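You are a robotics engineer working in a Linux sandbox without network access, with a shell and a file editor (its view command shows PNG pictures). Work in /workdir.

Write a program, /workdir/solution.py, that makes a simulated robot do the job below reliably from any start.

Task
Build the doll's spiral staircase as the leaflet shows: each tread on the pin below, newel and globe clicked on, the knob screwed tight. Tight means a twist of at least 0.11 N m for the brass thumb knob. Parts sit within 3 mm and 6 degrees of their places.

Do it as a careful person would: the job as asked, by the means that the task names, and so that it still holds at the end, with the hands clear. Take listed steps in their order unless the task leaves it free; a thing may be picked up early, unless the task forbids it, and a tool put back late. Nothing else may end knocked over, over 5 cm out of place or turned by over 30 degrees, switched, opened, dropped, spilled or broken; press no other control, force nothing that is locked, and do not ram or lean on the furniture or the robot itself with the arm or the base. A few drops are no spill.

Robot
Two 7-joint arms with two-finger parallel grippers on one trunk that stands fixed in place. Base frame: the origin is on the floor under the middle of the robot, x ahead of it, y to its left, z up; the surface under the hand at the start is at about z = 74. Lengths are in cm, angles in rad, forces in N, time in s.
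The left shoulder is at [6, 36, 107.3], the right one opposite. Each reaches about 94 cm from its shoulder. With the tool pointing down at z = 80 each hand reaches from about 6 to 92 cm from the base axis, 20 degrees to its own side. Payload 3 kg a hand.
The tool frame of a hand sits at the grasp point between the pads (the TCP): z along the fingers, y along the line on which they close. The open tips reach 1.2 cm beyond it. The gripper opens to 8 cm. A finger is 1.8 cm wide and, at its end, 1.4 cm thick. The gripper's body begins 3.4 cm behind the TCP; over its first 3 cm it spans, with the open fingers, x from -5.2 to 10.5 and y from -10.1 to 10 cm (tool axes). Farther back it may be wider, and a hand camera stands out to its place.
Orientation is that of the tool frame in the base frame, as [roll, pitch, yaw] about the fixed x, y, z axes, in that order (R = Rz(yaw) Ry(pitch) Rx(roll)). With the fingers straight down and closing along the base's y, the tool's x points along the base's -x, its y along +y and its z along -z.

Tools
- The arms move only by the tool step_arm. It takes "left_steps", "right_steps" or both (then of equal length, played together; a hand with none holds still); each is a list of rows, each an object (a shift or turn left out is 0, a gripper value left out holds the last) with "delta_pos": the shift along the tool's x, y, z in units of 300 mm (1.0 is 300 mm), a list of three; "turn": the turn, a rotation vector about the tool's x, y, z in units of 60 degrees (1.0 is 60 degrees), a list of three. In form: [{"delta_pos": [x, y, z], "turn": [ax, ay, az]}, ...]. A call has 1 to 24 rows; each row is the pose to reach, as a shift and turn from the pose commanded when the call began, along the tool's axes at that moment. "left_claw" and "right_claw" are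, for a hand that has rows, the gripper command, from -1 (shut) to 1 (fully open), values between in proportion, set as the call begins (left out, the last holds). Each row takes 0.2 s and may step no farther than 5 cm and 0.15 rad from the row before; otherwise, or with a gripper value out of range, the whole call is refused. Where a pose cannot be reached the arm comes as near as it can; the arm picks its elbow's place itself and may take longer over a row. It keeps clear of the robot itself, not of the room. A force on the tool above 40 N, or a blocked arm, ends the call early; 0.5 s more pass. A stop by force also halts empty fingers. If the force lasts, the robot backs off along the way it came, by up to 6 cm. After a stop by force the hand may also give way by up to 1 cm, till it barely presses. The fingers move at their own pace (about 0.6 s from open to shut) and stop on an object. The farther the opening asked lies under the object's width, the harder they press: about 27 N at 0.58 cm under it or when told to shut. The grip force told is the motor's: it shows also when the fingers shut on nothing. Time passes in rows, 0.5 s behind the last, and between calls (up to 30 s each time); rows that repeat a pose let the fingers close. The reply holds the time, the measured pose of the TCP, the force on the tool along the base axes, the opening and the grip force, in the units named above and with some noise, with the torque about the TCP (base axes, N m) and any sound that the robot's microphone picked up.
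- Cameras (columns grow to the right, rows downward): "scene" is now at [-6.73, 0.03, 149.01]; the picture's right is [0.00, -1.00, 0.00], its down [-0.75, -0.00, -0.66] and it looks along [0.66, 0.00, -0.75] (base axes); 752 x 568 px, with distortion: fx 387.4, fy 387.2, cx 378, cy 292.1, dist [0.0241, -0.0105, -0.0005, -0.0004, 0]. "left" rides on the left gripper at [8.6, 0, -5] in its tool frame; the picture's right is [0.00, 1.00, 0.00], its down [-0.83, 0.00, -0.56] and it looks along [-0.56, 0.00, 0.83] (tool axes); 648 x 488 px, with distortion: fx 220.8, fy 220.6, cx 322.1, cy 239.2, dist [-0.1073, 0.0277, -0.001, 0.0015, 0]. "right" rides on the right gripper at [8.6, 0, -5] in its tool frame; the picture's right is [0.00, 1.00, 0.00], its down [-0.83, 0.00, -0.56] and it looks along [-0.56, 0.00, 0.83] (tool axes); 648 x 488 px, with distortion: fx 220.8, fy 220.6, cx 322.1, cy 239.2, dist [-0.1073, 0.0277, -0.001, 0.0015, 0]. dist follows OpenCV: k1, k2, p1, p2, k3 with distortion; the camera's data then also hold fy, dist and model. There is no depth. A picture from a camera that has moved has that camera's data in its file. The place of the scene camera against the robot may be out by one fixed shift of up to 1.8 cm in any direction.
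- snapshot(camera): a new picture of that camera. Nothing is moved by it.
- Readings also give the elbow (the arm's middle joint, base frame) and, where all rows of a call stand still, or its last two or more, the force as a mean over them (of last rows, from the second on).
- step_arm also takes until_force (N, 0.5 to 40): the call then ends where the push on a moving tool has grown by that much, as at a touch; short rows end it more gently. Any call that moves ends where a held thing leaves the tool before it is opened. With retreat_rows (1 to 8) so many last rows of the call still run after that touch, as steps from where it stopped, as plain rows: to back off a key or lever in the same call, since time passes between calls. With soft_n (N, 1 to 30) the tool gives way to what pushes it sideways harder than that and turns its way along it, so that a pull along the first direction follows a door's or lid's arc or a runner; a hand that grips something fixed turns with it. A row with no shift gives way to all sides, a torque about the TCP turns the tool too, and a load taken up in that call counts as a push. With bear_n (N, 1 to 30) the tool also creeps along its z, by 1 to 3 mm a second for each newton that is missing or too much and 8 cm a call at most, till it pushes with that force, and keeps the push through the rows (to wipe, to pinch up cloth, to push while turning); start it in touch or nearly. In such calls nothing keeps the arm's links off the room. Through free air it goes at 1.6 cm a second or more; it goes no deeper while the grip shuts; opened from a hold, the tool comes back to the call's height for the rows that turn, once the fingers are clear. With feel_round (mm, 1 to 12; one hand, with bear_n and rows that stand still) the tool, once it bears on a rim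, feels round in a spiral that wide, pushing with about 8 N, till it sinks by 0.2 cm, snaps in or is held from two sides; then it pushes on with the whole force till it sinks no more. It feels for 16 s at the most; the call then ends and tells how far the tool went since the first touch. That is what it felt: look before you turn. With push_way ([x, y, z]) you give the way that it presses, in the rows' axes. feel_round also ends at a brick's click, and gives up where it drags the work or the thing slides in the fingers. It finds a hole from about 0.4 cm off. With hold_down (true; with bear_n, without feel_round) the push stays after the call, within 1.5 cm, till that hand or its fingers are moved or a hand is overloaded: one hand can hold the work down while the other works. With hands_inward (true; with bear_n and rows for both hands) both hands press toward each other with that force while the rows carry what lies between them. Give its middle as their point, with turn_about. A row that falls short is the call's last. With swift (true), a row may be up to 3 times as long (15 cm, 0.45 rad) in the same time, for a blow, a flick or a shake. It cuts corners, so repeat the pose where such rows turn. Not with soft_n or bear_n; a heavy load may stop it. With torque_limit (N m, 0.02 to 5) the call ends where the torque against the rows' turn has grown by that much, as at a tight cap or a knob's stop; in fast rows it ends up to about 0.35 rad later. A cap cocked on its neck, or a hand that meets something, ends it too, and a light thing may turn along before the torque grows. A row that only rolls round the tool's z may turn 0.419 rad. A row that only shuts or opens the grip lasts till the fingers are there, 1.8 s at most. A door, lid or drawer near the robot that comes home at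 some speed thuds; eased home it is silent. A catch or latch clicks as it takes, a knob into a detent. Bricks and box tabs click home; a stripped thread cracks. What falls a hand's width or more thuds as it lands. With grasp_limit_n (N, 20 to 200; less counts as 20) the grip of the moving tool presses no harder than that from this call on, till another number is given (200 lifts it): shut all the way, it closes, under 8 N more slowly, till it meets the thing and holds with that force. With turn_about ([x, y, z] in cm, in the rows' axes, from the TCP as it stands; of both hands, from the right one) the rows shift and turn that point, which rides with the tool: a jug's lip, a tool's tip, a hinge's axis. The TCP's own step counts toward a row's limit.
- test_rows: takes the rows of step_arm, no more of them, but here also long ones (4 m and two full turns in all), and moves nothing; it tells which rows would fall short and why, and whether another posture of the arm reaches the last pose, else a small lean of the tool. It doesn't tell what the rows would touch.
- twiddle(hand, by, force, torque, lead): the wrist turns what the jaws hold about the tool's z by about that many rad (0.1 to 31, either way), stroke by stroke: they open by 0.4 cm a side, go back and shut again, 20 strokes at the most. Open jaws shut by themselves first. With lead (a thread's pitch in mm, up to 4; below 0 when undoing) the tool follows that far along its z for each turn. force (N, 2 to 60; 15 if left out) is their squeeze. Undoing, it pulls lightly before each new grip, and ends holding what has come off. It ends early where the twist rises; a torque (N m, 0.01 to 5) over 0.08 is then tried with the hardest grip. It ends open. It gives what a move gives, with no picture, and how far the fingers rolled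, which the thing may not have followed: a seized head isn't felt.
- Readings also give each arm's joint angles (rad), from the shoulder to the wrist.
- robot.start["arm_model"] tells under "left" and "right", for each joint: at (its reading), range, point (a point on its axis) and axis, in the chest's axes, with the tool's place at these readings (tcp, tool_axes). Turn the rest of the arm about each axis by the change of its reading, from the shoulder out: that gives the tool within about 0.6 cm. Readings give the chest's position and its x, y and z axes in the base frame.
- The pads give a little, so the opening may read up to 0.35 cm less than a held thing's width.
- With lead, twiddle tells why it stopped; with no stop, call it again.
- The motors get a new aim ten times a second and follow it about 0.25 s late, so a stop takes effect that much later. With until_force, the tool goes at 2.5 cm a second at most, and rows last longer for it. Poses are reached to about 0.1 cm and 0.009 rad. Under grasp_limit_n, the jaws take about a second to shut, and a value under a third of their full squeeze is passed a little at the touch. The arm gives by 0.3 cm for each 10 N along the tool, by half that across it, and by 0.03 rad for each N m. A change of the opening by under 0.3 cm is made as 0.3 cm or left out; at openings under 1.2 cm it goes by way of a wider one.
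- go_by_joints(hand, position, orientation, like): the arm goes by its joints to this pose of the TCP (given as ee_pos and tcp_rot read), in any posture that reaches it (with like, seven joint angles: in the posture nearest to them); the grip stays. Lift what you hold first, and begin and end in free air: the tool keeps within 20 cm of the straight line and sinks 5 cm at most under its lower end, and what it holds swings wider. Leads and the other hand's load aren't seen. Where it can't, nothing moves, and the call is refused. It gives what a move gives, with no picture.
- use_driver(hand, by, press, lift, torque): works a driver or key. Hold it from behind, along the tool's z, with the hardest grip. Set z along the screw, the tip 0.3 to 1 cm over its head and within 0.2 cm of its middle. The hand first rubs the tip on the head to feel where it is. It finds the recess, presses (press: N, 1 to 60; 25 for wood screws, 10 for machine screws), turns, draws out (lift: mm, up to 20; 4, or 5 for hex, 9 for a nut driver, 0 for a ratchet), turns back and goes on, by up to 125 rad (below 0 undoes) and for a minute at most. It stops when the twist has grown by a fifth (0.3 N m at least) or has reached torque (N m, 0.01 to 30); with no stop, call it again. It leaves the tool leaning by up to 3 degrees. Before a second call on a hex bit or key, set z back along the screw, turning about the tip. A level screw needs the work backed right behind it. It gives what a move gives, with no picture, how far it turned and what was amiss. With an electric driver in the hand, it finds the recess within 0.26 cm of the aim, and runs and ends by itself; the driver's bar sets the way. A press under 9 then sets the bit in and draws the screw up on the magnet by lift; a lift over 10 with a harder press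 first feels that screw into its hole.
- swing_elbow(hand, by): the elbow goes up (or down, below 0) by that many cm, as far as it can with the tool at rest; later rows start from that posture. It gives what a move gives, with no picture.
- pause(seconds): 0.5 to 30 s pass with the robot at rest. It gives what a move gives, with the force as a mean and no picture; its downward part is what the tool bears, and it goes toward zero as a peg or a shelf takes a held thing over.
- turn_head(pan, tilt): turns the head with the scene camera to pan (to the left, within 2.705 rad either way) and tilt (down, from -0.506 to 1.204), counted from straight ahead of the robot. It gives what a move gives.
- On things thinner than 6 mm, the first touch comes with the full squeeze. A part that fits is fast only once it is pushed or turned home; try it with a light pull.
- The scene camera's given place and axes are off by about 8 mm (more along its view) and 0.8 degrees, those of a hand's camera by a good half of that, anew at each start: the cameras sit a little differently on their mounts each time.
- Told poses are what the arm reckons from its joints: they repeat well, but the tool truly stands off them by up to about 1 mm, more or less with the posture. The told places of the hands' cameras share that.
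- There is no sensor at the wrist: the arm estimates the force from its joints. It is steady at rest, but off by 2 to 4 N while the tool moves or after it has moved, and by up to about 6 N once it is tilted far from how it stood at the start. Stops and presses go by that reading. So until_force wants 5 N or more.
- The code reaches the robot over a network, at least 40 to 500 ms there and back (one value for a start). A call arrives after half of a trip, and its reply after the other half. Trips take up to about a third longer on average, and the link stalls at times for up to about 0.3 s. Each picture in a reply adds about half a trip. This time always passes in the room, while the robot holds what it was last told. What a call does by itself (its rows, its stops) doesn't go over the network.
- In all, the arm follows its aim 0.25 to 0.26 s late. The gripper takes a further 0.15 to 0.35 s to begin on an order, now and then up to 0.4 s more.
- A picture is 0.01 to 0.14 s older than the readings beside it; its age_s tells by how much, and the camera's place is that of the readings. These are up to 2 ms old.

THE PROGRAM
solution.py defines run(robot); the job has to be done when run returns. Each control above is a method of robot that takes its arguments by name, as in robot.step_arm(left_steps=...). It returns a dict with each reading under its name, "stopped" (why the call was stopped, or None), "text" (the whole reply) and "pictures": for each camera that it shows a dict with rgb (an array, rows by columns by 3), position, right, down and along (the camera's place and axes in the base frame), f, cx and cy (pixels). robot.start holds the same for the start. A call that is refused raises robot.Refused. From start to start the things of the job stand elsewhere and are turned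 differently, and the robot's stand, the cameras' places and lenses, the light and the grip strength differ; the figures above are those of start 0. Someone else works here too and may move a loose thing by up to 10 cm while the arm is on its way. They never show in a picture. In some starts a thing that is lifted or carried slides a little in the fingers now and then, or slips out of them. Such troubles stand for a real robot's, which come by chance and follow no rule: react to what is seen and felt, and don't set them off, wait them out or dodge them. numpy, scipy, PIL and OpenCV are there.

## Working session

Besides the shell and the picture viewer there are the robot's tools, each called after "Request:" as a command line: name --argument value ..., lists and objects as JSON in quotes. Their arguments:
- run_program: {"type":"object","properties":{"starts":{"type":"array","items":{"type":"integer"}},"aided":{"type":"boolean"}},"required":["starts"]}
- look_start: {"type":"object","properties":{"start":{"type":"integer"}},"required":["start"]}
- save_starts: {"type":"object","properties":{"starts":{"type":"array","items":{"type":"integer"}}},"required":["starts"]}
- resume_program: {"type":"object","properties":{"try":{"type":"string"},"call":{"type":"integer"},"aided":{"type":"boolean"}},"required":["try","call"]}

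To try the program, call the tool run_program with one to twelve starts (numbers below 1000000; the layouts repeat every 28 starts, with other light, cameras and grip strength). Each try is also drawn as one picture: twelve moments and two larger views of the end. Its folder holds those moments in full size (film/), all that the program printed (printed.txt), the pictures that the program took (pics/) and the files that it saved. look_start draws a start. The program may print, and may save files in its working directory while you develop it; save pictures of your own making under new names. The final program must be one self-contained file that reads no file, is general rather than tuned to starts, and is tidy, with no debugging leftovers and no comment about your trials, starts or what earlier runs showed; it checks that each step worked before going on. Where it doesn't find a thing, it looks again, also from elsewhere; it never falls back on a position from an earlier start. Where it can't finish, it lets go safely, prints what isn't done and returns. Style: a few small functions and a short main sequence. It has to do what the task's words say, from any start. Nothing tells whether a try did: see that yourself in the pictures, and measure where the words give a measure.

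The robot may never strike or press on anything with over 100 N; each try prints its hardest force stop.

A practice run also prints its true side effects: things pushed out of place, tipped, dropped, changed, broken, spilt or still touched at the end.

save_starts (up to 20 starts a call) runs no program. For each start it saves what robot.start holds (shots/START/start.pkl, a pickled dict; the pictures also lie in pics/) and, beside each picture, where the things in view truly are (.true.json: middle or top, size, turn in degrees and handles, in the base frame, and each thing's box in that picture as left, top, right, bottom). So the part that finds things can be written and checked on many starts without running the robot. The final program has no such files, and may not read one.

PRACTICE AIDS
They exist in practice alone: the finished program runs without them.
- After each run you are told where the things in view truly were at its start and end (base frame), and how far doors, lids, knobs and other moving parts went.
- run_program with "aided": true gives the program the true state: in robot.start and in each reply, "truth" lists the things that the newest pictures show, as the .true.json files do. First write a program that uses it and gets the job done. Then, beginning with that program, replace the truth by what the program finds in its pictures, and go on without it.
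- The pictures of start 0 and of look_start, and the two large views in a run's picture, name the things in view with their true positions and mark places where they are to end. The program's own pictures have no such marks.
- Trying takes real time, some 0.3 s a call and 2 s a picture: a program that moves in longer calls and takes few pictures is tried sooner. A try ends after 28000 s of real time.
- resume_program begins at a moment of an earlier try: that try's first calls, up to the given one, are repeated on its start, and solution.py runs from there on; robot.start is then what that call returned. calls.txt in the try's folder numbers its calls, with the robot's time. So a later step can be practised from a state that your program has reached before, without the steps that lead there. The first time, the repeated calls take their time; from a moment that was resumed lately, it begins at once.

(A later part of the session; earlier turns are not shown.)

```bash
cd /workdir; cat src/p7_room.py src/p7s_search.py
```

```text
# ---------------------------------------------------------------- room to move

TABLE_Z, MAT_HEIGHT = 74.0, 0.9
MAT = np.array([(-21.2, -38.8), (10.1, 38.8)])
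# Middle and half size, in the tool's frame, of the gripper's body, its camera and the wrist.
BODY = [((0, 0, -7.2), (2.0, 10.2, 3.8)), ((0, 0, -9.5), (3.2, 10.2, 1.5)), ((-4.0, 0, -6.6), (1.3, 1.6, 1.8)),
        ((6.4, 0, -6.8), (4.4, 2.0, 2.2)), ((0, 0, -20), (4.6, 4.6, 9)), ((0, -6.5, -14), (3.5, 3.2, 3))]
LINK_RADIUS = 6.0


class Thing:
    """A part, and where it is thought to be."""

    def __init__(self, model, at, placed=False):
        self.model, self.pose, self.placed = model, at, placed

    @property
    def cloud(self):
        return carry(self.pose, self.model.cloud)

    @property
    def middle(self):
        return carry(self.pose, self.model.middle)


def box_corners(boxes):
    signs = np.array(list(itertools.product((-1, 1), repeat=3)))
    return np.concatenate([np.array(middle) + signs * half for middle, half in boxes])


def box_gaps(tools, boxes, points):
    """For each tool pose, the least distance between boxes that ride on it and some points."""
    middles, halves = np.float32(boxes).transpose(1, 0, 2)
    gaps = []
    for at in tools:
        local = np.float32((points - at[:3, 3]) @ at[:3, :3])
        x, y, z = local.T
        local = local[(np.abs(x - 2.7) < 11.2) & (np.abs(y) < 13.3) & (z < 4.3), None]
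        outside = np.maximum(np.abs(local - middles) - halves, 0)
        gaps.append(np.sqrt(np.einsum("ijk,ijk->ij", outside, outside).min(initial=9)))
    return np.array(gaps)


def ride(tools, points):
    """Points of the tool's frame, for each of several tool poses."""
    return points @ tools[:, :3, :3].transpose(0, 2, 1) + tools[:, None, :3, 3]


class Room:
    """The robot, the base of the staircase and the parts around it."""

    def __init__(self, robot):
        self.robot = robot
        self.arms = [Arm(robot, hand) for hand in HANDS]
        self.arms[0].other, self.arms[1].other = self.arms[::-1]
        self.floor, self.things, self.finished = None, [], []
        # Scores of grasps worked out so far, and the grasps that have failed in the present step.
        self.known, self.setbacks = {}, []

    def on_floor(self, point):
        return self.floor @ shift(*point)

    def level(self, points):
        """The height of the table, the mat or the floor under some points."""
        flat = carry(inverse(self.floor), points)[..., :2]
        on_mat = np.all((flat > MAT[0]) & (flat < MAT[1]), -1)
        below = np.where(chequer(flat) != 0, 0, FLOOR_HEIGHT - MAT_HEIGHT * on_mat)
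        return self.floor[2, 3] - below

    def wall_gaps(self, points):
        """How far points are from the leaflet behind the floor, the back shelf and the side wall."""
        x, y, z = np.moveaxis(carry(inverse(self.floor), points), -1, 0)
        leaflet = np.maximum.reduce([(12.5 + 0.42 * z - x) * 0.92, np.abs(y) - 26, z - 27.5])
        return np.minimum.reduce([leaflet, 32 - x, y + 68])

    def lacks(self, model):
        return KIT[model] - sum(thing.model is model for thing in self.things)

    def admit(self, thing):
        """Adds a part that was found, unless the kit has no more of them or its room is taken."""
        shared = [np.mean(cKDTree(other.cloud).query(thing.cloud)[0] < 0.45) for other in self.things]
        if self.lacks(thing.model) and max(shared, default=0) < 0.2:
            self.things.append(thing)

    def fixtures(self):
        """Points on the rod, the ring and the floor's rim."""
        along = np.linspace(-4, 4, 25)
        rim = np.array([point for a in along for b in (-4, 4) for point in ((a, b, 0), (b, a, 0))]) * [*SQUARE, 0]
        return carry(self.floor, np.concatenate([rim, ROD.cloud + ROD_FOOT, RING.cloud + RING_FOOT]))

    def obstacles(self, arm, skip):
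        """Points on the base, the parked other hand and all parts but one."""
        clouds = [self.fixtures(), carry(self.parking(arm.other), box_corners(BODY))]
        return np.concatenate(clouds + [thing.cloud for thing in self.things if thing is not skip])

    def threaded(self, at):
        """How far down the rod a part at some pose is; 0 if it is not on it."""
        x, y, z = (inverse(self.on_floor(ROD_FOOT)) @ at)[:3, 3]
        return max(ROD_LENGTH - z, 0) * (np.hypot(x, y) < 0.7)

    def margins(self, arm, tools, opening, grasped=None, with_load=True):
        """The gap round an arm and its reach to spare at tool poses; the fingers may be near a part to be grasped."""
        tools, fingers = np.array(tools), finger_boxes(opening)
        points = self.obstacles(arm, arm.load)
        _, links, spare = arm.postures(tools)
        tips, body = ride(tools, box_corners(fingers)), ride(tools, box_corners(BODY))
        tree = cKDTree(points)
        gaps = [box_gaps(tools, BODY + fingers, points),
                8 * (tips[..., 2] - self.level(tips) - 0.05).min(1), (body[..., 2] - self.level(body)).min(1),
                self.wall_gaps(np.concatenate([tips, body], 1)).min(1),
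                np.minimum(self.wall_gaps(links), tree.query(links, distance_upper_bound=12)[0]).min(1) - LINK_RADIUS]
        if arm.load and with_load:
            load = ride(tools @ arm.held, arm.load.model.cloud)
            gaps += [self.wall_gaps(load).min(1), tree.query(load, distance_upper_bound=4)[0].min(1)]
        if grasped:
            gaps.append(3 * box_gaps(tools, BODY + fingers, grasped.cloud))
        return np.minimum.reduce(gaps), spare

    def detours(self, arm, goal, lowest):
        """Ways up, across and down to a goal, the low and direct ones first."""
        start, home = arm.pose, arm.pivots[0] + [40, 0, 0]
        for height in np.arange(max(min(start[2, 3], goal[2, 3]), lowest), TABLE_Z + 46, 4):
            for pull in (0, 0.2, 0.6):
                tops = [moved(end, pull * (home - end[:3, 3]) * [1, 1, 0] + max(height - end[2, 3], 0) * UP)
                        for end in (start, goal)]
                yield [start, *tops, goal]

    def route(self, arm, goal):
        """A path to a goal that is clear of everything, if there is one."""
        hanging = 1 + goal[2, 3] - carry(goal @ arm.held, arm.load.model.cloud)[:, 2].min() if arm.load else 3.0
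        end_gaps = self.margins(arm, [arm.pose, goal], arm.opening)[0]
        needed = [min(2.0, 0.7 * gap, gap - 0.1) for gap in (end_gaps[0], 9, end_gaps[1])]
        direct = [[arm.pose, arm.pose, goal, goal]] if apart(arm.pose, goal)[0] < 25 else []
        for corners in itertools.chain(direct, self.detours(arm, goal, TABLE_Z + 10 + hanging)):
            legs = [(a, b, gap) for a, b, gap in zip(corners, corners[1:], needed) if max(apart(a, b)) > 0.01]
            if all(self.is_clear(arm, *leg) for leg in legs):
                return [step for a, b, _ in legs for step in arm.sweep(a, b)] + [goal]
        return None

    def travel(self, arm, goal):
        path = self.route(arm, goal)
        if not path:
            raise Trouble(f"no clear way for the {arm.hand} arm")
        arm.run(path)

    def is_clear(self, arm, start, end, gap):
        distance, angle = apart(start, end)
        gaps, spare = self.margins(arm, arm.sweep(start, end, int(distance / 2.5 + angle / 12) + 2), arm.opening)
        return gaps.min() >= gap and spare.min() > 0

    def parking(self, arm):
        return tool((61, self.floor[1, 3] + 46 * arm.side, TABLE_Z + 34), 180)

    def is_parked(self, arm):
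        return apart(arm.pose, self.parking(arm))[0] < 1

    def park(self, arm):
        """Takes a hand out of the way, to its own side, and sets its elbow back on top."""
        if not self.is_parked(arm):
            self.travel(arm, self.parking(arm))
        if arm.wound() > 0.35:
            arm.call("go_by_joints", hand=arm.hand, position=arm.pose[:3, 3].tolist(),
                     orientation=Rotation.from_matrix(arm.pose[:3, :3]).as_euler("xyz").tolist(),
                     like=arm.postures(arm.pose)[0][0].tolist())

    def ready(self, arm):
        """Gives an arm the table to itself, in the posture that its moves are planned with."""
        self.park(arm.other)
        if arm.wound() > 0.6:
            self.park(arm)


# ---------------------------------------------------------------- finding the loose parts

CELL, LAYER, LAYERS, BORDER = 0.3, 0.5, 14, 22
SEARCHED = ((-26, 22), (-54, 54))
LEVEL = ((0.4, 0.4, 0.05), (FIXED, FIXED, 0.15))
KIT = {LANDING: 1, TREAD: 11, TOPIARY: 1, NEWEL: 1, KNOB: 1, GLOBE: 1, COLLAR: 1}
LEANS = {TOPIARY: (0, 90), NEWEL: (0, 90), KNOB: (0, 40, 90, 135), GLOBE: (0,), COLLAR: (0, 45, 90)}


def attitudes(model):
    """The ways in which a part can rest, with its middle over the origin."""
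    if model.round:
        rests = [about("y", angle) for angle in LEANS[model]]
    else:
        hull, downs = ConvexHull(model.points).equations, [-UP]
        depths = -(hull[:, :3] @ model.cloud.mean(0) + hull[:, 3])
        for normal, depth in zip(hull[:, :3], depths):
            if depth <= depths[hull[:, :3] @ normal > 0.95].min() and max(downs @ normal) < 0.95:
                downs.append(normal)
        rests = [pose(axes=Rotation.align_vectors([-UP], [down])[0].as_matrix()) for down in downs]
    for rest in rests:
        rest = moved(rest, -np.r_[carry(rest, model.middle)[:2], carry(rest, model.points)[:, 2].min()])
        for angle in range(0, 360, 15 if not model.round else 30 if lean(rest) > 1 else 360):
            yield about("z", angle) @ rest


def colour_volume(room, views):
    """Layers of cells over the ground, and for each colour how much each cell looks like it."""
    x, y = np.meshgrid(*(np.arange(*span, CELL) for span in SEARCHED), indexing="ij")
    ground = carry(room.floor, np.stack([x, y, 0 * x], -1))
    ground[..., 2] = room.level(ground)
    cells = np.concatenate([ground + (layer + 0.5) * LAYER * UP for layer in range(LAYERS)])
    sums, total = dict.fromkeys(COLOURS, 0.0), 1e-5
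    for view in views:
        rows, cols = view.rgb.shape[:2]
        coarse = np.mgrid[4:cols:8, 4:rows:8].T
        clear = in_sight(view, view.eye + 30 * view.rays(coarse)).reshape(coarse.shape[:2])
        clear = cv2.resize(cv2.erode(np.float32(clear), None), (cols, rows))
        pixels = view.project(cells)
        weight = sample(clear, pixels) / np.float32(np.sum((cells - view.eye) ** 2, -1))
        total = total + weight
        sums = {colour: sums[colour] + weight * sample(likeness(view.smooth, colour), pixels) for colour in COLOURS}
    volume = {colour: (sums[colour] / total).reshape(LAYERS, *x.shape) for colour in COLOURS}
    # Beside the mat a part may also stick out at the mat's height.
    beside = ground[..., 2] < ground[..., 2].min() + 0.1
    for values in volume.values():
        values[:-2] = np.maximum(values[:-2], values[2:] * beside)
    return cells.reshape(LAYERS, *ground.shape), volume


def resemblance(volume, model, attitude):
    """For each ground cell, how much more of the part's colours show within it than around it."""
    scores, shares = [], []
    for colour, inner in model.bulk.items():
        inner = carry(attitude, inner)
        around = (inner[:, None] + polar(0.9, np.arange(0, 360, 45))).reshape(-1, 3)
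        around = thinned(around[cKDTree(inner[:, :2]).query(around[:, :2])[0] > 0.75], 0.9)
        rows, cols = np.array(volume[colour].shape[1:]) - 2 * BORDER
        means = []
        for points in (inner, around):
            layers = np.clip(points[:, 2] // LAYER, 0, LAYERS - 1).astype(int)
            corners = np.clip(np.rint(points[:, :2] / CELL).astype(int) + BORDER, 0, 2 * BORDER)
            means.append(sum(volume[colour][layer, row:row + rows, col:col + cols]
                             for layer, (row, col) in zip(layers, corners)) / len(points))
        scores.append(means[0] - means[1])
        shares.append(len(inner))
    return np.average(scores, 0, shares)


def grounded(room, model, at):
    """A pose set down on the ground and, where it overhangs a step, also tipped over that."""
    cloud = carry(at, model.cloud)
    foot = cloud[cloud[:, 2] < cloud[:, 2].min() + 0.3]
    centre, levels = foot.mean(0), room.level(foot)
    slope = np.linalg.lstsq((foot - centre)[:, :2], levels - levels.mean(), rcond=0.1)[0]
    for tip in [np.zeros(3), np.cross([*slope, 0], UP)][:1 + (np.ptp(levels) > 0)]:
        tipped = pose(centre, turn(tip)) @ pose(-centre) @ at
        cloud = carry(tipped, model.cloud)
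        yield moved(tipped, (room.level(cloud) - cloud[:, 2]).max() * UP)


def candidates(room, ground, volume, model, rests):
    """Likely spots for a part, the likeliest first, each with its score and some rough poses."""
    scores = np.float32([resemblance(volume, model, rest) for rest in rests])
    best = scores.max(0) * (room.wall_gaps(ground) > 0)
    leans = np.round([lean(rest) for rest in rests])
    while best.max() > 0.1:
        distance = np.linalg.norm(ground - ground[np.unravel_index(best.argmax(), best.shape)], axis=2)
        near = distance < 2.6
        local = scores[:, near]
        ranked = np.argsort(-local.max(1))[:len(rests) if model.round else 16]
        chosen = [k for angle in np.unique(leans) for k in ranked[leans[ranked] == angle][:4]]
        rough = [pose(ground[near][local[k].argmax()], room.floor[:3, :3]) @ rests[k] for k in chosen]
        yield best.max(), [at for guess in rough for at in grounded(room, model, guess)]
        best[distance < (2.6 if model.round else 4.5)] = 0


def best_of(views, model, guesses, reaches):
    return max([fit(views, model, guess, (0.8, 0.3), reaches) for guess in guesses], key=lambda found: found[1])


def best_fit(room, views, model, guesses):
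    """The best outline fit from several rough poses; a part that stands flat is set level."""
    middle = carry(guesses[0], model.middle[None])
    views = [view for view in views if in_sight(view, middle)[0]]
    views = sorted(views, key=lambda view: np.linalg.norm(view.eye - middle))[:7]
    at, _ = best_of(views[:4], model, guesses, WIDE[1:5])
    # The balusters can also match one place too far round.
    at, quality = best_of(views, model, [at @ about("z", angle) for angle in ((0,) if model.round else (-7, 0, 7))], WIDE[2:])
    if model is GLOBE:
        at = pose(carry(at, model.middle) - model.middle)
    if model is COLLAR and lean(at) > 90:
        at = at @ pose(2 * model.middle) @ about("x", 180)
    flat, *overhanging = grounded(room, model, pose(at[:3, 3]) @ about("z", heading(at)))
    if lean(at) < (5 if overhanging else 20) and apart(at, flat)[0] < 0.6:
        return fit(views, model, flat, LEVEL, WIDE[2:])
    return at, quality


def find_parts(room, views):
    """Adds to the room's things the parts of the kit that it lacks, as far as the views show them."""
    cells, colours = colour_volume(room, views)
    for fallen in (False, False, True):
        known = np.concatenate([room.fixtures()] + [thing.cloud for thing in room.things])
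        free = cKDTree(known).query(cells, distance_upper_bound=1.2)[0] > 1.2
        volume = {colour: np.pad(values * free, [(0, 0)] + [(BORDER, BORDER)] * 2, "edge") for colour, values in colours.items()}
        offers = []
        for model in filter(room.lacks, KIT):
            rests = [rest for rest in attitudes(model) if fallen or model.round or lean(rest) < 1]
            spots = candidates(room, cells[0] - LAYER / 2 * UP, volume, model, rests)
            for score, guesses in itertools.islice(spots, room.lacks(model) + 3):
                at, quality = best_fit(room, views, model, guesses)
                offers += [(quality + score / 2, Thing(model, at))] * int(quality > GOOD_FIT)
        for _, thing in sorted(offers, key=lambda offer: -offer[0]):
            room.admit(thing)


# Where the hand cameras look from, in the floor's frame and mirrored for the right hand: x, y, z, facing, tilt.
LOOKOUTS = [(-25, 38, 24, 180, 0), (-12, 38, 24, 180, 0), (-2, 32, 24, 180, 0), (-12, 19, 24, 180, 0),
            (-25, 19, 24, 180, 0), (-28, 2, 22, 180, 0), (-18, 4, 21, 170, 0), (-18, 0, 34, 180, 25),
            (-6, 18, 34, 110, 30), (-2, 21, 21, 95, 5)]
MORE_LOOKOUTS = [(-30, 48, 22, 170, 10), (-16, 50, 22, 170, 10), (-3, 46, 22, 170, 0), (2, 36, 22, 110, 15),
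                 (-14, 30, 22, 150, 25), (-22, 26, 20, 120, 25), (-24, 8, 19, 180, 20), (-8, 10, 34, 180, 15)]


def survey(room, lookouts):
    """Pictures from those lookouts that each hand can reach."""
    views = []
    for arm in room.arms:
        room.ready(arm)
        arm.grip(8)
        for x, y, z, facing, tilt in lookouts:
            goal = room.floor @ tool((x, arm.side * y, z), arm.side * facing, tilt) @ shift(*-CAMERA)
            route = np.min(room.margins(arm, [goal], 8)) > 2.5 and room.route(arm, goal)
            if route:
                arm.run(route)
                views.append(arm.view())
    return views


def take_stock(room, place=None, views=()):
    """Finds all the loose parts anew; one may be on its way into a place."""
    views = list(views) or survey(room, LOOKOUTS)
    for more in ([], MORE_LOOKOUTS):
        views += survey(room, more) if more else []
        room.things = [thing for thing in room.things if thing.placed]
        if place:
            at, quality = best_fit(room, views, place.model, place.on_the_way())
            if quality > GOOD_FIT + 0.05 and np.linalg.norm((at - place.pose)[:2, 3]) < 0.6:
                room.admit(Thing(place.model, at))
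        find_parts(room, views)
        if not any(map(room.lacks, KIT)):
            break


def find_floor(room):
    """Draws the hands back and finds the floor roughly, turning the head if need be."""
    for arm in room.arms:
        arm.glide(moved(arm.pose, max(TABLE_Z + 34 - arm.pose[2, 3], 0) * UP))
        arm.run(arm.sweep(arm.pose, tool((52, 42 * arm.side, TABLE_Z + 34), 180)))
    for pan in (0.0, 0.5, -0.5):
        room.robot.turn_head(pan=pan, tilt=0.85)
        score, floor = spot_floor(View(room.robot.snapshot(camera="scene")["pictures"]["scene"]), TABLE_Z)
        if score > 0.3:
            return floor
    raise Trouble("the chequered floor is not in sight")


def get_bearings(room):
    """Finds the floor, calibrates the hand cameras on it and finds the parts."""
    room.floor = find_floor(room)
    views = survey(room, LOOKOUTS)
    try:
        room.floor, mounts = calibrate(views, TABLE_Z)
    except Trouble:
        views += survey(room, MORE_LOOKOUTS)
        room.floor, mounts = calibrate(views, TABLE_Z)
    for arm in room.arms:
        own = [view for view in views if view.hand == arm.hand]
        arm.mount, arm.cast = mounts[arm.hand], colour_cast(own, room.floor)
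        for view in own:
            view.balance(arm.cast)
    take_stock(room, views=views)
```

```bash
cd /workdir; cat src/p8_plan.py src/p9_hands.py
```

```text
# ---------------------------------------------------------------- choosing a grasp

LOOK_HEIGHT = 7.0
CLICKING, FASTENED = (NEWEL, GLOBE), (NEWEL, GLOBE, KNOB)
# Scores of a grasp: about the gap round the hand in cm, and up to 1 more for reach to spare.
SCANT, AMPLE = 1.2, 2.1


class Grasp:
    """Where the tool sits on a part, how wide the part is there, and how unwelcome that hold is."""

    def __init__(self, kind, site, tilt, back, width, cost):
        self.pose = site @ tool((0, 0, 0), 0, tilt) @ shift(z=-back)
        self.kind, self.tilt, self.width, self.cost = kind, tilt, width, cost
        self.opening = width + 1.7


def rail_grasps(degrees):
    site = about("z", degrees) @ shift(RAIL_RADIUS - 0.05, 0, rail_height(min(degrees, 30)) - 0.1)
    return [Grasp("rail", site @ about("z", facing), tilt, 0.0, 0.36, abs(tilt - 35) / 150)
            for facing in (-90, 90) for tilt in (-55, -45, -30, -15, 0, 15, 30, 45, 55, 65)]


def hub_grasps(degrees):
    square = [Grasp("hub", about("z", degrees + facing) @ shift(z=1.1), tilt, 0.6, 1.84, 0.8)
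              for facing in (0, 180) for tilt in range(-60, 61, 20)]
    return square + [Grasp("hub", about("z", degrees + facing) @ shift(z=1.35), tilt, 0.6, 1.84, 1.2)
                     for facing in (-35, 35, 145, 215) for tilt in (-25, 0, 25)]


def waist_grasps(height, width, backs):
    return [Grasp("waist", shift(z=height), tilt, back, width, abs(tilt) / 50 + back / 2)
            for tilt in range(-90, 91, 15) for back in backs]


GRASPS = {TREAD: rail_grasps(22.5) + hub_grasps(15),
          LANDING: rail_grasps(22.5) + rail_grasps(37.5) + hub_grasps(30),
          TOPIARY: waist_grasps(2.9, 2.36, (0, 0.7)), NEWEL: waist_grasps(4.1, 1.22, (0, 0.8)),
          GLOBE: waist_grasps(0.95, 1.74, (0.5, 0.8)), COLLAR: waist_grasps(1.0, 1.76, (0.5, 0.8)) + waist_grasps(1.5, 1.76, (0.4,)),
          KNOB: waist_grasps(0.85, 2.42, (0.55,)) + waist_grasps(1.15, 2.42, (0.78,))}
GRASPS = {model: sorted(grasps, key=lambda grasp: grasp.cost) for model, grasps in GRASPS.items()}


def backed(at, distance):
    """A tool's pose drawn between up and back, the way that open fingers slide off a part."""
    return moved(at, distance * unit(UP - at[2, 1] * at[:3, 1] - 0.5 * at[:3, 2]))


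def ease(room, arm, thing, grasp, at, rise=0.0):
    """How roomy a grasp is on a part at a pose, and that pose, turned as suits best if the part is round.

    The hand must also be free while it lifts the part by `rise`.
    """
    key = (arm, thing, grasp, at.tobytes(), rise, room.things is room.finished)
    if key in room.known:
        return room.known[key]
    options = at @ np.array([about("z", angle) for angle in range(0, 360, 15 if thing.model.round else 360)])
    tools = options @ grasp.pose
    others = copy.copy(room)
    others.things = [other for other in room.things if other is not thing]
    stages = [backed(t, height) for height in (0, 3, LOOK_HEIGHT) for t in tools]
    stages += [moved(t, height * UP) for height in np.arange(rise, 2, -4) for t in tools]
    margins = others.margins(arm, stages, grasp.opening, Thing(thing.model, at))
    margins = np.reshape(margins, (2, -1, len(options)))
    # A hand that draws back from a place need not get all the way up.
    margins[1, 2] += 2 * (rise > 0)
    gap, spare = margins.min(1)
    score = np.minimum(gap, 1.5) + np.minimum(spare, 6) / 6 + 0.05 * np.minimum(gap, 3) + 0.01 * np.minimum(spare, 15)
    score -= 0.04 * max(-arm.side * at[1, 3] - 13, 0)
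    score[(gap < 0.35) | (spare < 0.5)] = -np.inf
    room.known[key] = score.max(), options[score.argmax()]
    return room.known[key]


class Plan:
    """One arm taking one part from its start to a target."""

    def __init__(self, score, arm, thing, grasp, start, place, target):
        self.score, self.arm, self.thing, self.grasp = score, arm, thing, grasp
        self.start, self.place, self.target = start, place, target


def score_of(plan):
    return plan.score if plan else -np.inf


class Place:
    """Where a part is to go, the pin, ring or rod that guides it there, and the grasps that suit."""

    def __init__(self, room, model, at, guide=None, allowed=lambda grasp: True):
        self.room, self.model, self.pose, self.guide = room, model, at, guide
        self.grasps = list(filter(allowed, GRASPS[model]))
        self.rise = carry(guide.pose, guide.model.points)[:, 2].max() - at[2, 3] if guide else 0.0

    def loose(self):
        """The parts that could go here."""
        return [thing for thing in self.room.things if thing.model is self.model and not thing.placed]

    def is_filled(self):
        """Whether a part sits here; a loose one that only has to rest here then counts as placed."""
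        for thing in self.room.things:
            distance, angle = apart(thing.pose, self.pose)
            seated = distance < 0.45 and (lean(thing.pose) if self.model.round else angle) < 5
            if thing.model is self.model and (thing.placed if self.model in FASTENED else seated):
                thing.placed = True
                return True
        return False

    def on_the_way(self):
        """Rough poses of a part that was lost on its way down into this place."""
        return [self.pose @ shift(z=height) @ about("z", angle) for height in np.arange(0, self.rise, 0.8)
                for angle in ((0,) if self.model.round else (0, -12, 12))]

    def plan(self, things):
        """The roomiest way to bring one of some like parts here, if there is any."""
        best = None
        for grasp, arm in itertools.product(self.grasps, self.room.arms):
            if best and best.score > 2.5 - grasp.cost:
                break
            for thing in things:
                at_start, start = ease(self.room, arm, thing, grasp, thing.pose, self.room.threaded(thing.pose))
                if 0.9 * at_start + 0.28 - grasp.cost > score_of(best):
                    at_target, target = ease(self.room, arm, things[0], grasp, self.pose, self.rise + 1)
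                    score = 0.8 * min(at_start, at_target) + 0.1 * (at_start + at_target) - grasp.cost
                    score -= 0.4 * self.room.setbacks.count((arm, grasp))
                    if score > score_of(best):
                        best = Plan(score, arm, thing, grasp, start, self, target)
        return best


def standing_places(room, model, count):
    """Upright poses for a part at some well-spaced spots on the mat, the emptiest first."""
    spots = carry(room.floor, [(x, y, MAT_HEIGHT - FLOOR_HEIGHT) for x in (-15.5, -11, -6, 0) for y in range(-30, 31, 3)
                               if x < -15 or abs(y) > 17])
    loads = [arm.load for arm in room.arms]
    taken = np.concatenate([room.fixtures()] + [thing.cloud for thing in room.things if thing not in loads])
    space = cKDTree(taken[:, :2]).query(spots[:, :2])[0]
    chosen = []
    for index in np.argsort(-np.minimum(space, 13) + 0.03 * np.abs(spots[:, 1] - room.floor[1, 3])):
        if space[index] > (3.5 if model.round else 5.5) and all(np.linalg.norm(spots[index] - spot) > 10 for spot in chosen):
            chosen.append(spots[index])
    return [pose(spot) @ about("z", angle) @ shift(*-model.middle[:2])
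            for spot in chosen[:count] for angle in range(0, 360, 45)]


def plan_stopover(room, things, onward):
    """A way to stand one of some like parts on the mat, at a spot that `onward` scores well."""
    model, best = things[0].model, None
    spots = [(onward(Thing(model, at)), at) for at in standing_places(room, model, 4)[::8 if model.round else 1]]
    for score, at in sorted(spots, key=lambda spot: -spot[0])[:8]:
        if score <= score_of(best):
            break
        plan = Place(room, model, at).plan(things)
        if plan:
            plan.score = min(plan.score + 0.5, score)
            best = max(best, plan, key=score_of)
    return best


def plan_way(room, things, place):
    """The best way to bring one of some like parts to a place: directly, or by a stopover on the mat."""
    direct = place.plan(things)
    if score_of(direct) > 0.9:
        return direct
    stopover = plan_stopover(room, things, lambda thing: score_of(place.plan([thing])))
    return stopover if score_of(stopover) > score_of(direct) + 0.3 else direct


def access(room, thing):
    """How roomy it will be to pick a part up once the staircase stands, up to a score that is ample."""
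    finished, best, ample = copy.copy(room), -1.0, AMPLE - 0.5 * thing.model.round
    finished.things = room.finished
    for grasp, arm in itertools.product(GRASPS[thing.model], room.arms):
        if best < ample and grasp.cost < 0.9:
            best = max(best, ease(finished, arm, thing, grasp, thing.pose)[0] - grasp.cost)
    return min(best, ample)


def plan_aside(room, thing):
    """A way to move a part to a spot where it will be easy to get at."""
    def roomy(stood):
        return access(room, stood) if access(room, stood) > SCANT + 0.2 else -np.inf

    return plan_stopover(room, [thing], roomy)


def choose(room, place):
    """The next move toward filling a place; parts that the staircase would shut in go first."""
    if not place.loose():
        raise Trouble(f"no loose {place.model.name} is in sight")
    room.known.clear()
    threaded = [thing for thing in place.loose() if room.threaded(thing.pose)]
    plan = plan_way(room, threaded, place) if threaded else None
    later = {thing: access(room, thing) for thing in room.things if not thing.placed}
    others = [thing for thing in later if thing.model is not place.model]
    for thing in others:
        if not plan and later[thing] < SCANT and thing.model in (LANDING, COLLAR, KNOB):
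            aside = plan_aside(room, thing)
            plan = aside if score_of(aside) > later[thing] + 0.6 else None
    if plan:
        return plan
    for low, high in ((-1, SCANT), (SCANT, AMPLE), (AMPLE, np.inf)):
        things = [thing for thing in place.loose() if low <= later[thing] < high]
        if things and score_of(plan) < 0.9:
            plan = max(plan, plan_way(room, things, place), key=score_of)
    nearness = {thing: min(np.linalg.norm(thing.middle - mine.middle) for mine in place.loose()) for thing in others}
    for neighbour in sorted(others, key=nearness.get):
        if not plan and nearness[neighbour] < 12:
            plan = plan_aside(room, neighbour)
    if not plan:
        raise Trouble(f"the fingers cannot get at the {place.model.name}")
    return plan


# ---------------------------------------------------------------- handling a part

# What to try where a part catches: shifts at the tip of its guide, turns at the pin of the tread below.
SHIFTS = [np.eye(4)] * 2 + [pose(at) for radius in (0.1, 0.2) for at in polar(radius, np.arange(0, 360, 90))]
TURNS = (0, 0, -1.5, 1.5, -3, 3)
# Ways in which a part may have turned between the pads.
SLIPS = [about(axis, angle) for axis in "xz" for angle in (-6, 6)] + [
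    about("y", angle) for angle in (0, -6, 6, -14, 14, -24, 24, -36, 36, -50, 50)]
SMALL = (GLOBE, COLLAR, KNOB)
TIGHT, LEAD = 0.16, 0.1


def refit(views, thing):
    """Updates the pose of a part at rest, which the last view must still show; gives the change."""
    tilt = 0.2 if lean(thing.pose) > 1 else FIXED if thing.model.round else 0.04
    at, _ = fit(views, thing.model, thing.pose, ((0.4, 0.4, 0.1), (tilt, tilt, max(tilt, 0.15 * (not thing.model.round)))))
    if fit(views[-1:], thing.model, at, (0.05, 0.01), (2,))[1] < GOOD_FIT:
        raise Trouble(f"the {thing.model.name} is not where it should be")
    change, thing.pose = at @ inverse(thing.pose), at
    return change


def measure_hold(arm, views=None):
    """Updates the pose of the held part in the tool's frame, and tells if the pictures show it."""
    views, model = [view.from_tool(arm.held) for view in views or [arm.view()]], arm.load.model
    pivot = pose(model.middle, arm.held[:3, :3].T) if model in SMALL else inverse(arm.held)
    slips, give = (SLIPS[4:], (FIXED, 0.15, FIXED)) if model.round else (SLIPS, 0.15)
    found = [fit(views, model, np.eye(4), (0.45, 0.005), WIDE)]
    found += [fit(views, model, pivot @ slip @ inverse(pivot), (0.45, give), WIDE) for slip in slips]
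    # The larger a turn in the fingers, the more clearly it has to show.
    change, quality = max(found, key=lambda entry: entry[1] - min(0.005 * apart(entry[0], np.eye(4))[1], 0.12))
    # One camera hardly tells how far off a small part is, so only a clear slide counts.
    if model in SMALL and abs(carry(change, model.middle)[0]) < 0.35 and lean(change) < 9:
        change, quality = fit(views, model, np.eye(4), ((0.01, 0.1, 0.4), 0.005), WIDE)
    if quality > 0.2:
        arm.held = arm.held @ change
    return quality > 0.2


def side_look(room, arm, thing, facing):
    """A picture of a part from as nearly square to a direction as the hand can get."""
    for height, angle, side in itertools.product((6, 9), (90, 65, 115, 45), (1, -1)):
        goal = tool(thing.middle + height * UP, facing + side * angle)
        route = np.min(room.margins(arm, [goal], arm.opening)) > 1 and room.route(arm, goal)
        if route:
            arm.run(route)
            return [arm.view()]
    return []


def take(room, plan):
    """Picks a part up, after looks at it from above and from close by."""
    arm, thing, grasp, start = plan.arm, plan.thing, plan.grasp, plan.start
    room.ready(arm)
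    arm.wide = grasp.opening
    arm.grip(arm.wide)
    views = side_look(room, arm, thing, heading(start @ grasp.pose)) if thing.model.round else []
    for height in (LOOK_HEIGHT, 3.0):
        room.travel(arm, backed(start @ grasp.pose, height))
        views.append(arm.view())
        start = refit(views, thing) @ start
    if arm.glide(start @ grasp.pose, 0.6, until_force=9)["stopped"]:
        raise Trouble(f"the fingers met something on the way to the {thing.model.name}")
    held = inverse(arm.pose) @ start
    arm.grip(0)
    if not max(grasp.width - 0.6, EMPTY) < arm.opening < grasp.width + 0.4:
        raise Trouble(f"the fingers missed the {thing.model.name}")
    arm.load, arm.held = thing, held
    lift(room, arm)


def lift(room, arm):
    """Raises the held part off whatever it stands or is threaded on."""
    height = max(3.0, room.threaded(arm.pose @ arm.held) + 1.5)
    if arm.glide(moved(arm.pose, height * UP), 0.8, until_force=15)["stopped"]:
        raise Trouble(f"the {arm.load.model.name} does not come up freely")


def let_go(arm):
    """Opens the fingers, draws them back and finds where the part has come to rest."""
    thing, start, views = arm.load, arm.pose, []
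    thing.pose, arm.load = start @ arm.held, None
    arm.grip(arm.wide)
    for height in (3.0, LOOK_HEIGHT):
        arm.glide(backed(start, height), 1.0)
        views.append(arm.view())
    return views


def look_at_guide(room, arm, place, target):
    """Measures the hold and the guide in the same pictures, from either side; gives the target corrected."""
    views = []
    for side in (-1, 1):
        offsets = ([polar(3, side * angle, place.rise + 0.8) for angle in (90, 45, 135)] if place.model.round else
                   [polar(3.7, 22 + side * angle, place.rise - 1.5) for angle in (54, 90, 120)])
        stands = [arm.to_hold(target @ pose(offset)) for offset in offsets]
        gaps, spare = room.margins(arm, stands, arm.opening)
        for stand in list(itertools.compress(stands, (gaps > 0.5) & (spare > 0.5)))[:1]:
            room.travel(arm, stand)
            views.append(arm.view())
    if not views:
        room.travel(arm, arm.to_hold(target, place.rise + 3))
        views.append(arm.view())
    if not measure_hold(arm, views):
        raise Trouble(f"the {place.model.name} does not show in the fingers")
    guide = place.guide
    at, quality = fit(views, guide.model, guide.pose, ((0.3, 0.3, 0.05) if len(views) > 1 else 0.05, FIXED))
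    return moved(target, (at - guide.pose)[:3, 3] * [1, 1, 0] * (quality > GOOD_FIT))


def lower(arm, target, top, bottom, nudges):
    """Lowers the held part from one height over its target to another; where it catches, tries beside that."""
    for nudge in nudges:
        if not arm.glide(arm.to_hold(target @ nudge, top), 0.6, until_force=8)["stopped"]:
            arm.glide(arm.to_hold(target @ nudge, bottom - 0.15), 0.25, until_force=6)
        measure_hold(arm)
        if arm.height_over(target) < bottom + 0.33:
            return
        arm.glide(moved(arm.pose, 1.2 * UP), 0.6)
        measure_hold(arm)
    raise Trouble(f"the {arm.load.model.name} does not go down into its place")


def pin_bearing(room, place):
    """How far round from a tread's seat the pin below stands, since each tread tips a little in its play."""
    stairs = [thing.pose for thing in room.things if thing.placed and thing.model is TREAD]
    if not stairs:
        return 0.0
    x, y, _ = (inverse(place.pose) @ max(stairs, key=lambda at: at[2, 3]))[:3, :3] @ (BOSS + RISE * UP)
    return np.clip(np.degrees(np.arctan2(y, x)), -3, 3)


def press(arm, force, rows=2, **options):
    """Bears straight down with the held part."""
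    return arm.follow([arm.pose] * rows, bear_n=force, push_way=(-arm.pose[2, :3]).tolist(), **options)


def feel_in(arm, target, rise, force=8):
    """Lowers a small held part onto a guide that stands `rise` high, and feels round until it has sunk."""
    for _ in range(3):
        if not arm.glide(arm.to_hold(target, rise + 0.5), 0.6, until_force=8)["stopped"]:
            arm.glide(arm.to_hold(target, -0.15), 0.25, until_force=6)
        for _ in range(2):
            sank = "sank" in (press(arm, force, feel_round=5)["stopped"] or "")
            measure_hold(arm)
            if "snap" in arm.heard or sank and arm.height_over(target) < min(rise, 0.45):
                return
        arm.glide(moved(arm.pose, 1.2 * UP), 0.6)
        measure_hold(arm)
    raise Trouble(f"the {arm.load.model.name} does not find its way on")


def click(arm):
    """Pushes the held part straight down until it snaps on."""
    for force in (15, 26, 30):
        if "snap" not in arm.heard:
            press(arm, force, 8)
    if "snap" not in arm.heard:
        raise Trouble(f"the {arm.load.model.name} does not click on")


def start_thread(arm, target, rise):
    """Sets the held knob on the rod and turns it until a light pull no longer lifts it."""
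    for attempt in range(3):
        feel_in(arm, target @ about("z", 50 * attempt), rise)
        knob = arm.pose @ arm.held
        arm.follow([arm.to_hold(knob @ about("z", -angle)) for angle in range(8, 65 + 50 * attempt, 8)])
        if arm.glide(moved(arm.pose, 0.7 * UP), 0.15, until_force=7)["stopped"]:
            return
    raise Trouble("the knob does not take to its thread")


def thread_on(room, arm, place, target):
    """Slides a held tread down the rod and onto the pin of the one below."""
    lower(arm, target, place.rise + 0.5, place.rise - 1.7, SHIFTS)
    bearing = pin_bearing(room, place)
    lower(arm, target, 1.3, 0, [about("z", bearing + angle) for angle in TURNS])
    arm.glide(arm.to_hold(target), 0.25, until_force=6)


def put(room, plan):
    """Brings the held part down its guide into its place, makes it fast if it is of that kind, and lets go."""
    arm, thing, place, model = plan.arm, plan.thing, plan.place, plan.thing.model
    target, top = look_at_guide(room, arm, place, plan.target), place.rise + 0.5
    way = [arm.to_hold(target, height) for height in np.linspace(0, top, 8)]
    if np.min(room.margins(arm, way, arm.wide, with_load=False)) < 0.1:
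        raise Trouble(f"the {model.name} sits too far askew in the fingers")
    room.travel(arm, arm.to_hold(target, top + 0.7))
    arm.heard = ""
    if model is KNOB:
        start_thread(arm, target, place.rise)
    elif model in SMALL:
        feel_in(arm, target, place.rise, 20 if model in CLICKING else 8)
    elif model.round:
        lower(arm, target, top, 0, SHIFTS)
    else:
        thread_on(room, arm, place, target)
    if model in CLICKING:
        click(arm)
    thing.placed = model in FASTENED
    views = let_go(arm)
    thing.pose = moved(target, max((thing.pose - target)[2, 3], 0) * UP)
    if not thing.placed:
        refit(views, thing)
    if not place.is_filled():
        raise Trouble(f"the {model.name} does not sit right")


def set_down(room, arm, targets):
    """Stands the held part at the first of some targets on the mat that the hand can get to."""
    for target in targets:
        route = np.min(room.margins(arm, [arm.to_hold(target, 0.5)], arm.wide, with_load=False)) > 0.2 and \
            room.route(arm, arm.to_hold(target, 2.0))
        if route:
            arm.run(route)
            measure_hold(arm)
            arm.glide(arm.to_hold(target, -0.3), 0.25, until_force=6)
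            thing, views = arm.load, let_go(arm)
            thing.pose = target
            refit(views, thing)
            return
    raise Trouble(f"no room to set the {arm.load.model.name} down")


def screw_tight(room):
    """Turns the knob down its thread until the twist has risen to the tight mark."""
    knob, grasp = next(thing for thing in room.things if thing.model is KNOB), GRASPS[KNOB][0]
    arm = max(room.arms, key=lambda arm: ease(room, arm, knob, grasp, knob.pose, 3)[0] - room.is_parked(arm))
    room.ready(arm)
    arm.wide = grasp.opening
    arm.grip(arm.wide)
    room.travel(arm, moved(ease(room, arm, knob, grasp, knob.pose, 3)[1] @ grasp.pose, 2 * UP))
    for _ in range(6):
        at = pose(knob.pose[:3, 3]) @ about("z", heading(arm.pose)) @ grasp.pose
        if arm.glide(at, 0.6, until_force=9)["stopped"]:
            raise Trouble("the fingers met something on the way to the knob")
        reply = arm.call("twiddle", hand=arm.hand, by=13, torque=TIGHT, lead=10 * LEAD)
        knob.pose = moved(knob.pose, -LEAD * float(reply.get("fingers rolled", 0)) / (2 * np.pi) * UP)
        if reply["stopped"]:
            break
    arm.grip(arm.wide)
    arm.glide(moved(arm.pose, 3 * UP), 1.0)
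    knob.pose, _ = fit([arm.view()], KNOB, knob.pose, ((0.03, 0.03, 0.5), FIXED))
    if "torque asked" not in (reply["stopped"] or "") or room.threaded(knob.pose) < 0.55:
        raise Trouble("the knob is not screwed down tight")


# ---------------------------------------------------------------- the job

def places(room):
    """The leaflet's steps, in its order."""
    ring, pin, rod = (room.on_floor(foot) for foot in (RING_FOOT, NEWEL_FOOT, ROD_FOOT))
    tip = Thing(ROD_TIP, rod @ shift(z=ROD_LENGTH))
    yield Place(room, TOPIARY, ring, Thing(RING, ring), lambda grasp: abs(grasp.tilt) <= 75)
    yield Place(room, NEWEL, pin, Thing(PIN, pin), lambda grasp: abs(grasp.tilt) <= 30)
    yield Place(room, GLOBE, pin @ shift(z=6.3), Thing(NEWEL, pin), lambda grasp: abs(grasp.tilt) <= 30)
    for step, model in enumerate([TREAD] * 11 + [LANDING]):
        seat = rod @ shift(z=RISE * step) @ about("z", 180 + STEP_TURN * step)
        yield Place(room, model, seat, tip, lambda grasp: grasp.kind == "rail")
    yield Place(room, COLLAR, rod @ shift(z=12 * RISE), tip)
    yield Place(room, KNOB, rod @ shift(z=ROD_LENGTH - 0.25), tip, lambda grasp: grasp.tilt == 0)


def free_hand(room, arm):
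    """Gets a hand empty and clear, setting down what it still holds."""
    with contextlib.suppress(Trouble):
        arm.follow([arm.pose])
        if arm.load:
            lift(room, arm)
            set_down(room, arm, standing_places(room, arm.load.model, 12))
    if arm.load:
        arm.glide(moved(arm.pose, (TABLE_Z - arm.pose[2, 3]) * UP), 0.5, until_force=6)
        let_go(arm)
    if room.margins(arm, [arm.pose], arm.opening)[0][0] < 1:
        arm.grip(max(arm.opening, arm.wide))
        arm.glide(backed(arm.pose, 5), 1.0)


def fill(room, place):
    """Does one step of the leaflet, starting afresh from a look round whenever something goes wrong."""
    in_doubt, room.setbacks = False, []
    for _ in range(16):
        plan = None
        try:
            if in_doubt:
                for arm in room.arms:
                    free_hand(room, arm)
                take_stock(room, place)
                in_doubt = False
            if place.is_filled():
                return
            plan = choose(room, place)
            take(room, plan)
            if plan.place is place:
                return put(room, plan)
            set_down(room, plan.arm, [plan.target, *standing_places(room, plan.thing.model, 12)])
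        except Trouble as trouble:
            print(f"{trouble}; looking again")
            in_doubt = True
            room.setbacks.append(plan and (plan.arm, plan.grasp))
            if len(room.setbacks) > 6:
                break
    raise Trouble(f"the {place.model.name} could not be put in its place")


def tighten(room):
    for _ in range(3):
        try:
            return screw_tight(room)
        except Trouble as trouble:
            print(f"{trouble}; trying again")
            for arm in room.arms:
                free_hand(room, arm)
    raise Trouble("the knob could not be screwed tight")


def run(robot):
    room = Room(robot)
    try:
        get_bearings(room)
        steps = list(places(room))
        room.finished = [Thing(place.model, place.pose) for place in steps]
        for place in steps:
            fill(room, place)
        tighten(room)
        print("The staircase stands and its knob is tight.")
    except Trouble as trouble:
        missing = {model.name: count - sum(thing.placed and thing.model is model for thing in room.things)
                   for model, count in KIT.items()}
        print(f"Not done: {trouble}. The knob is not tight; not in place:", {k: n for k, n in missing.items() if n})
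    for arm in room.arms if room.floor is not None else ():
        with contextlib.suppress(Trouble):
            free_hand(room, arm)
            room.park(arm)
```

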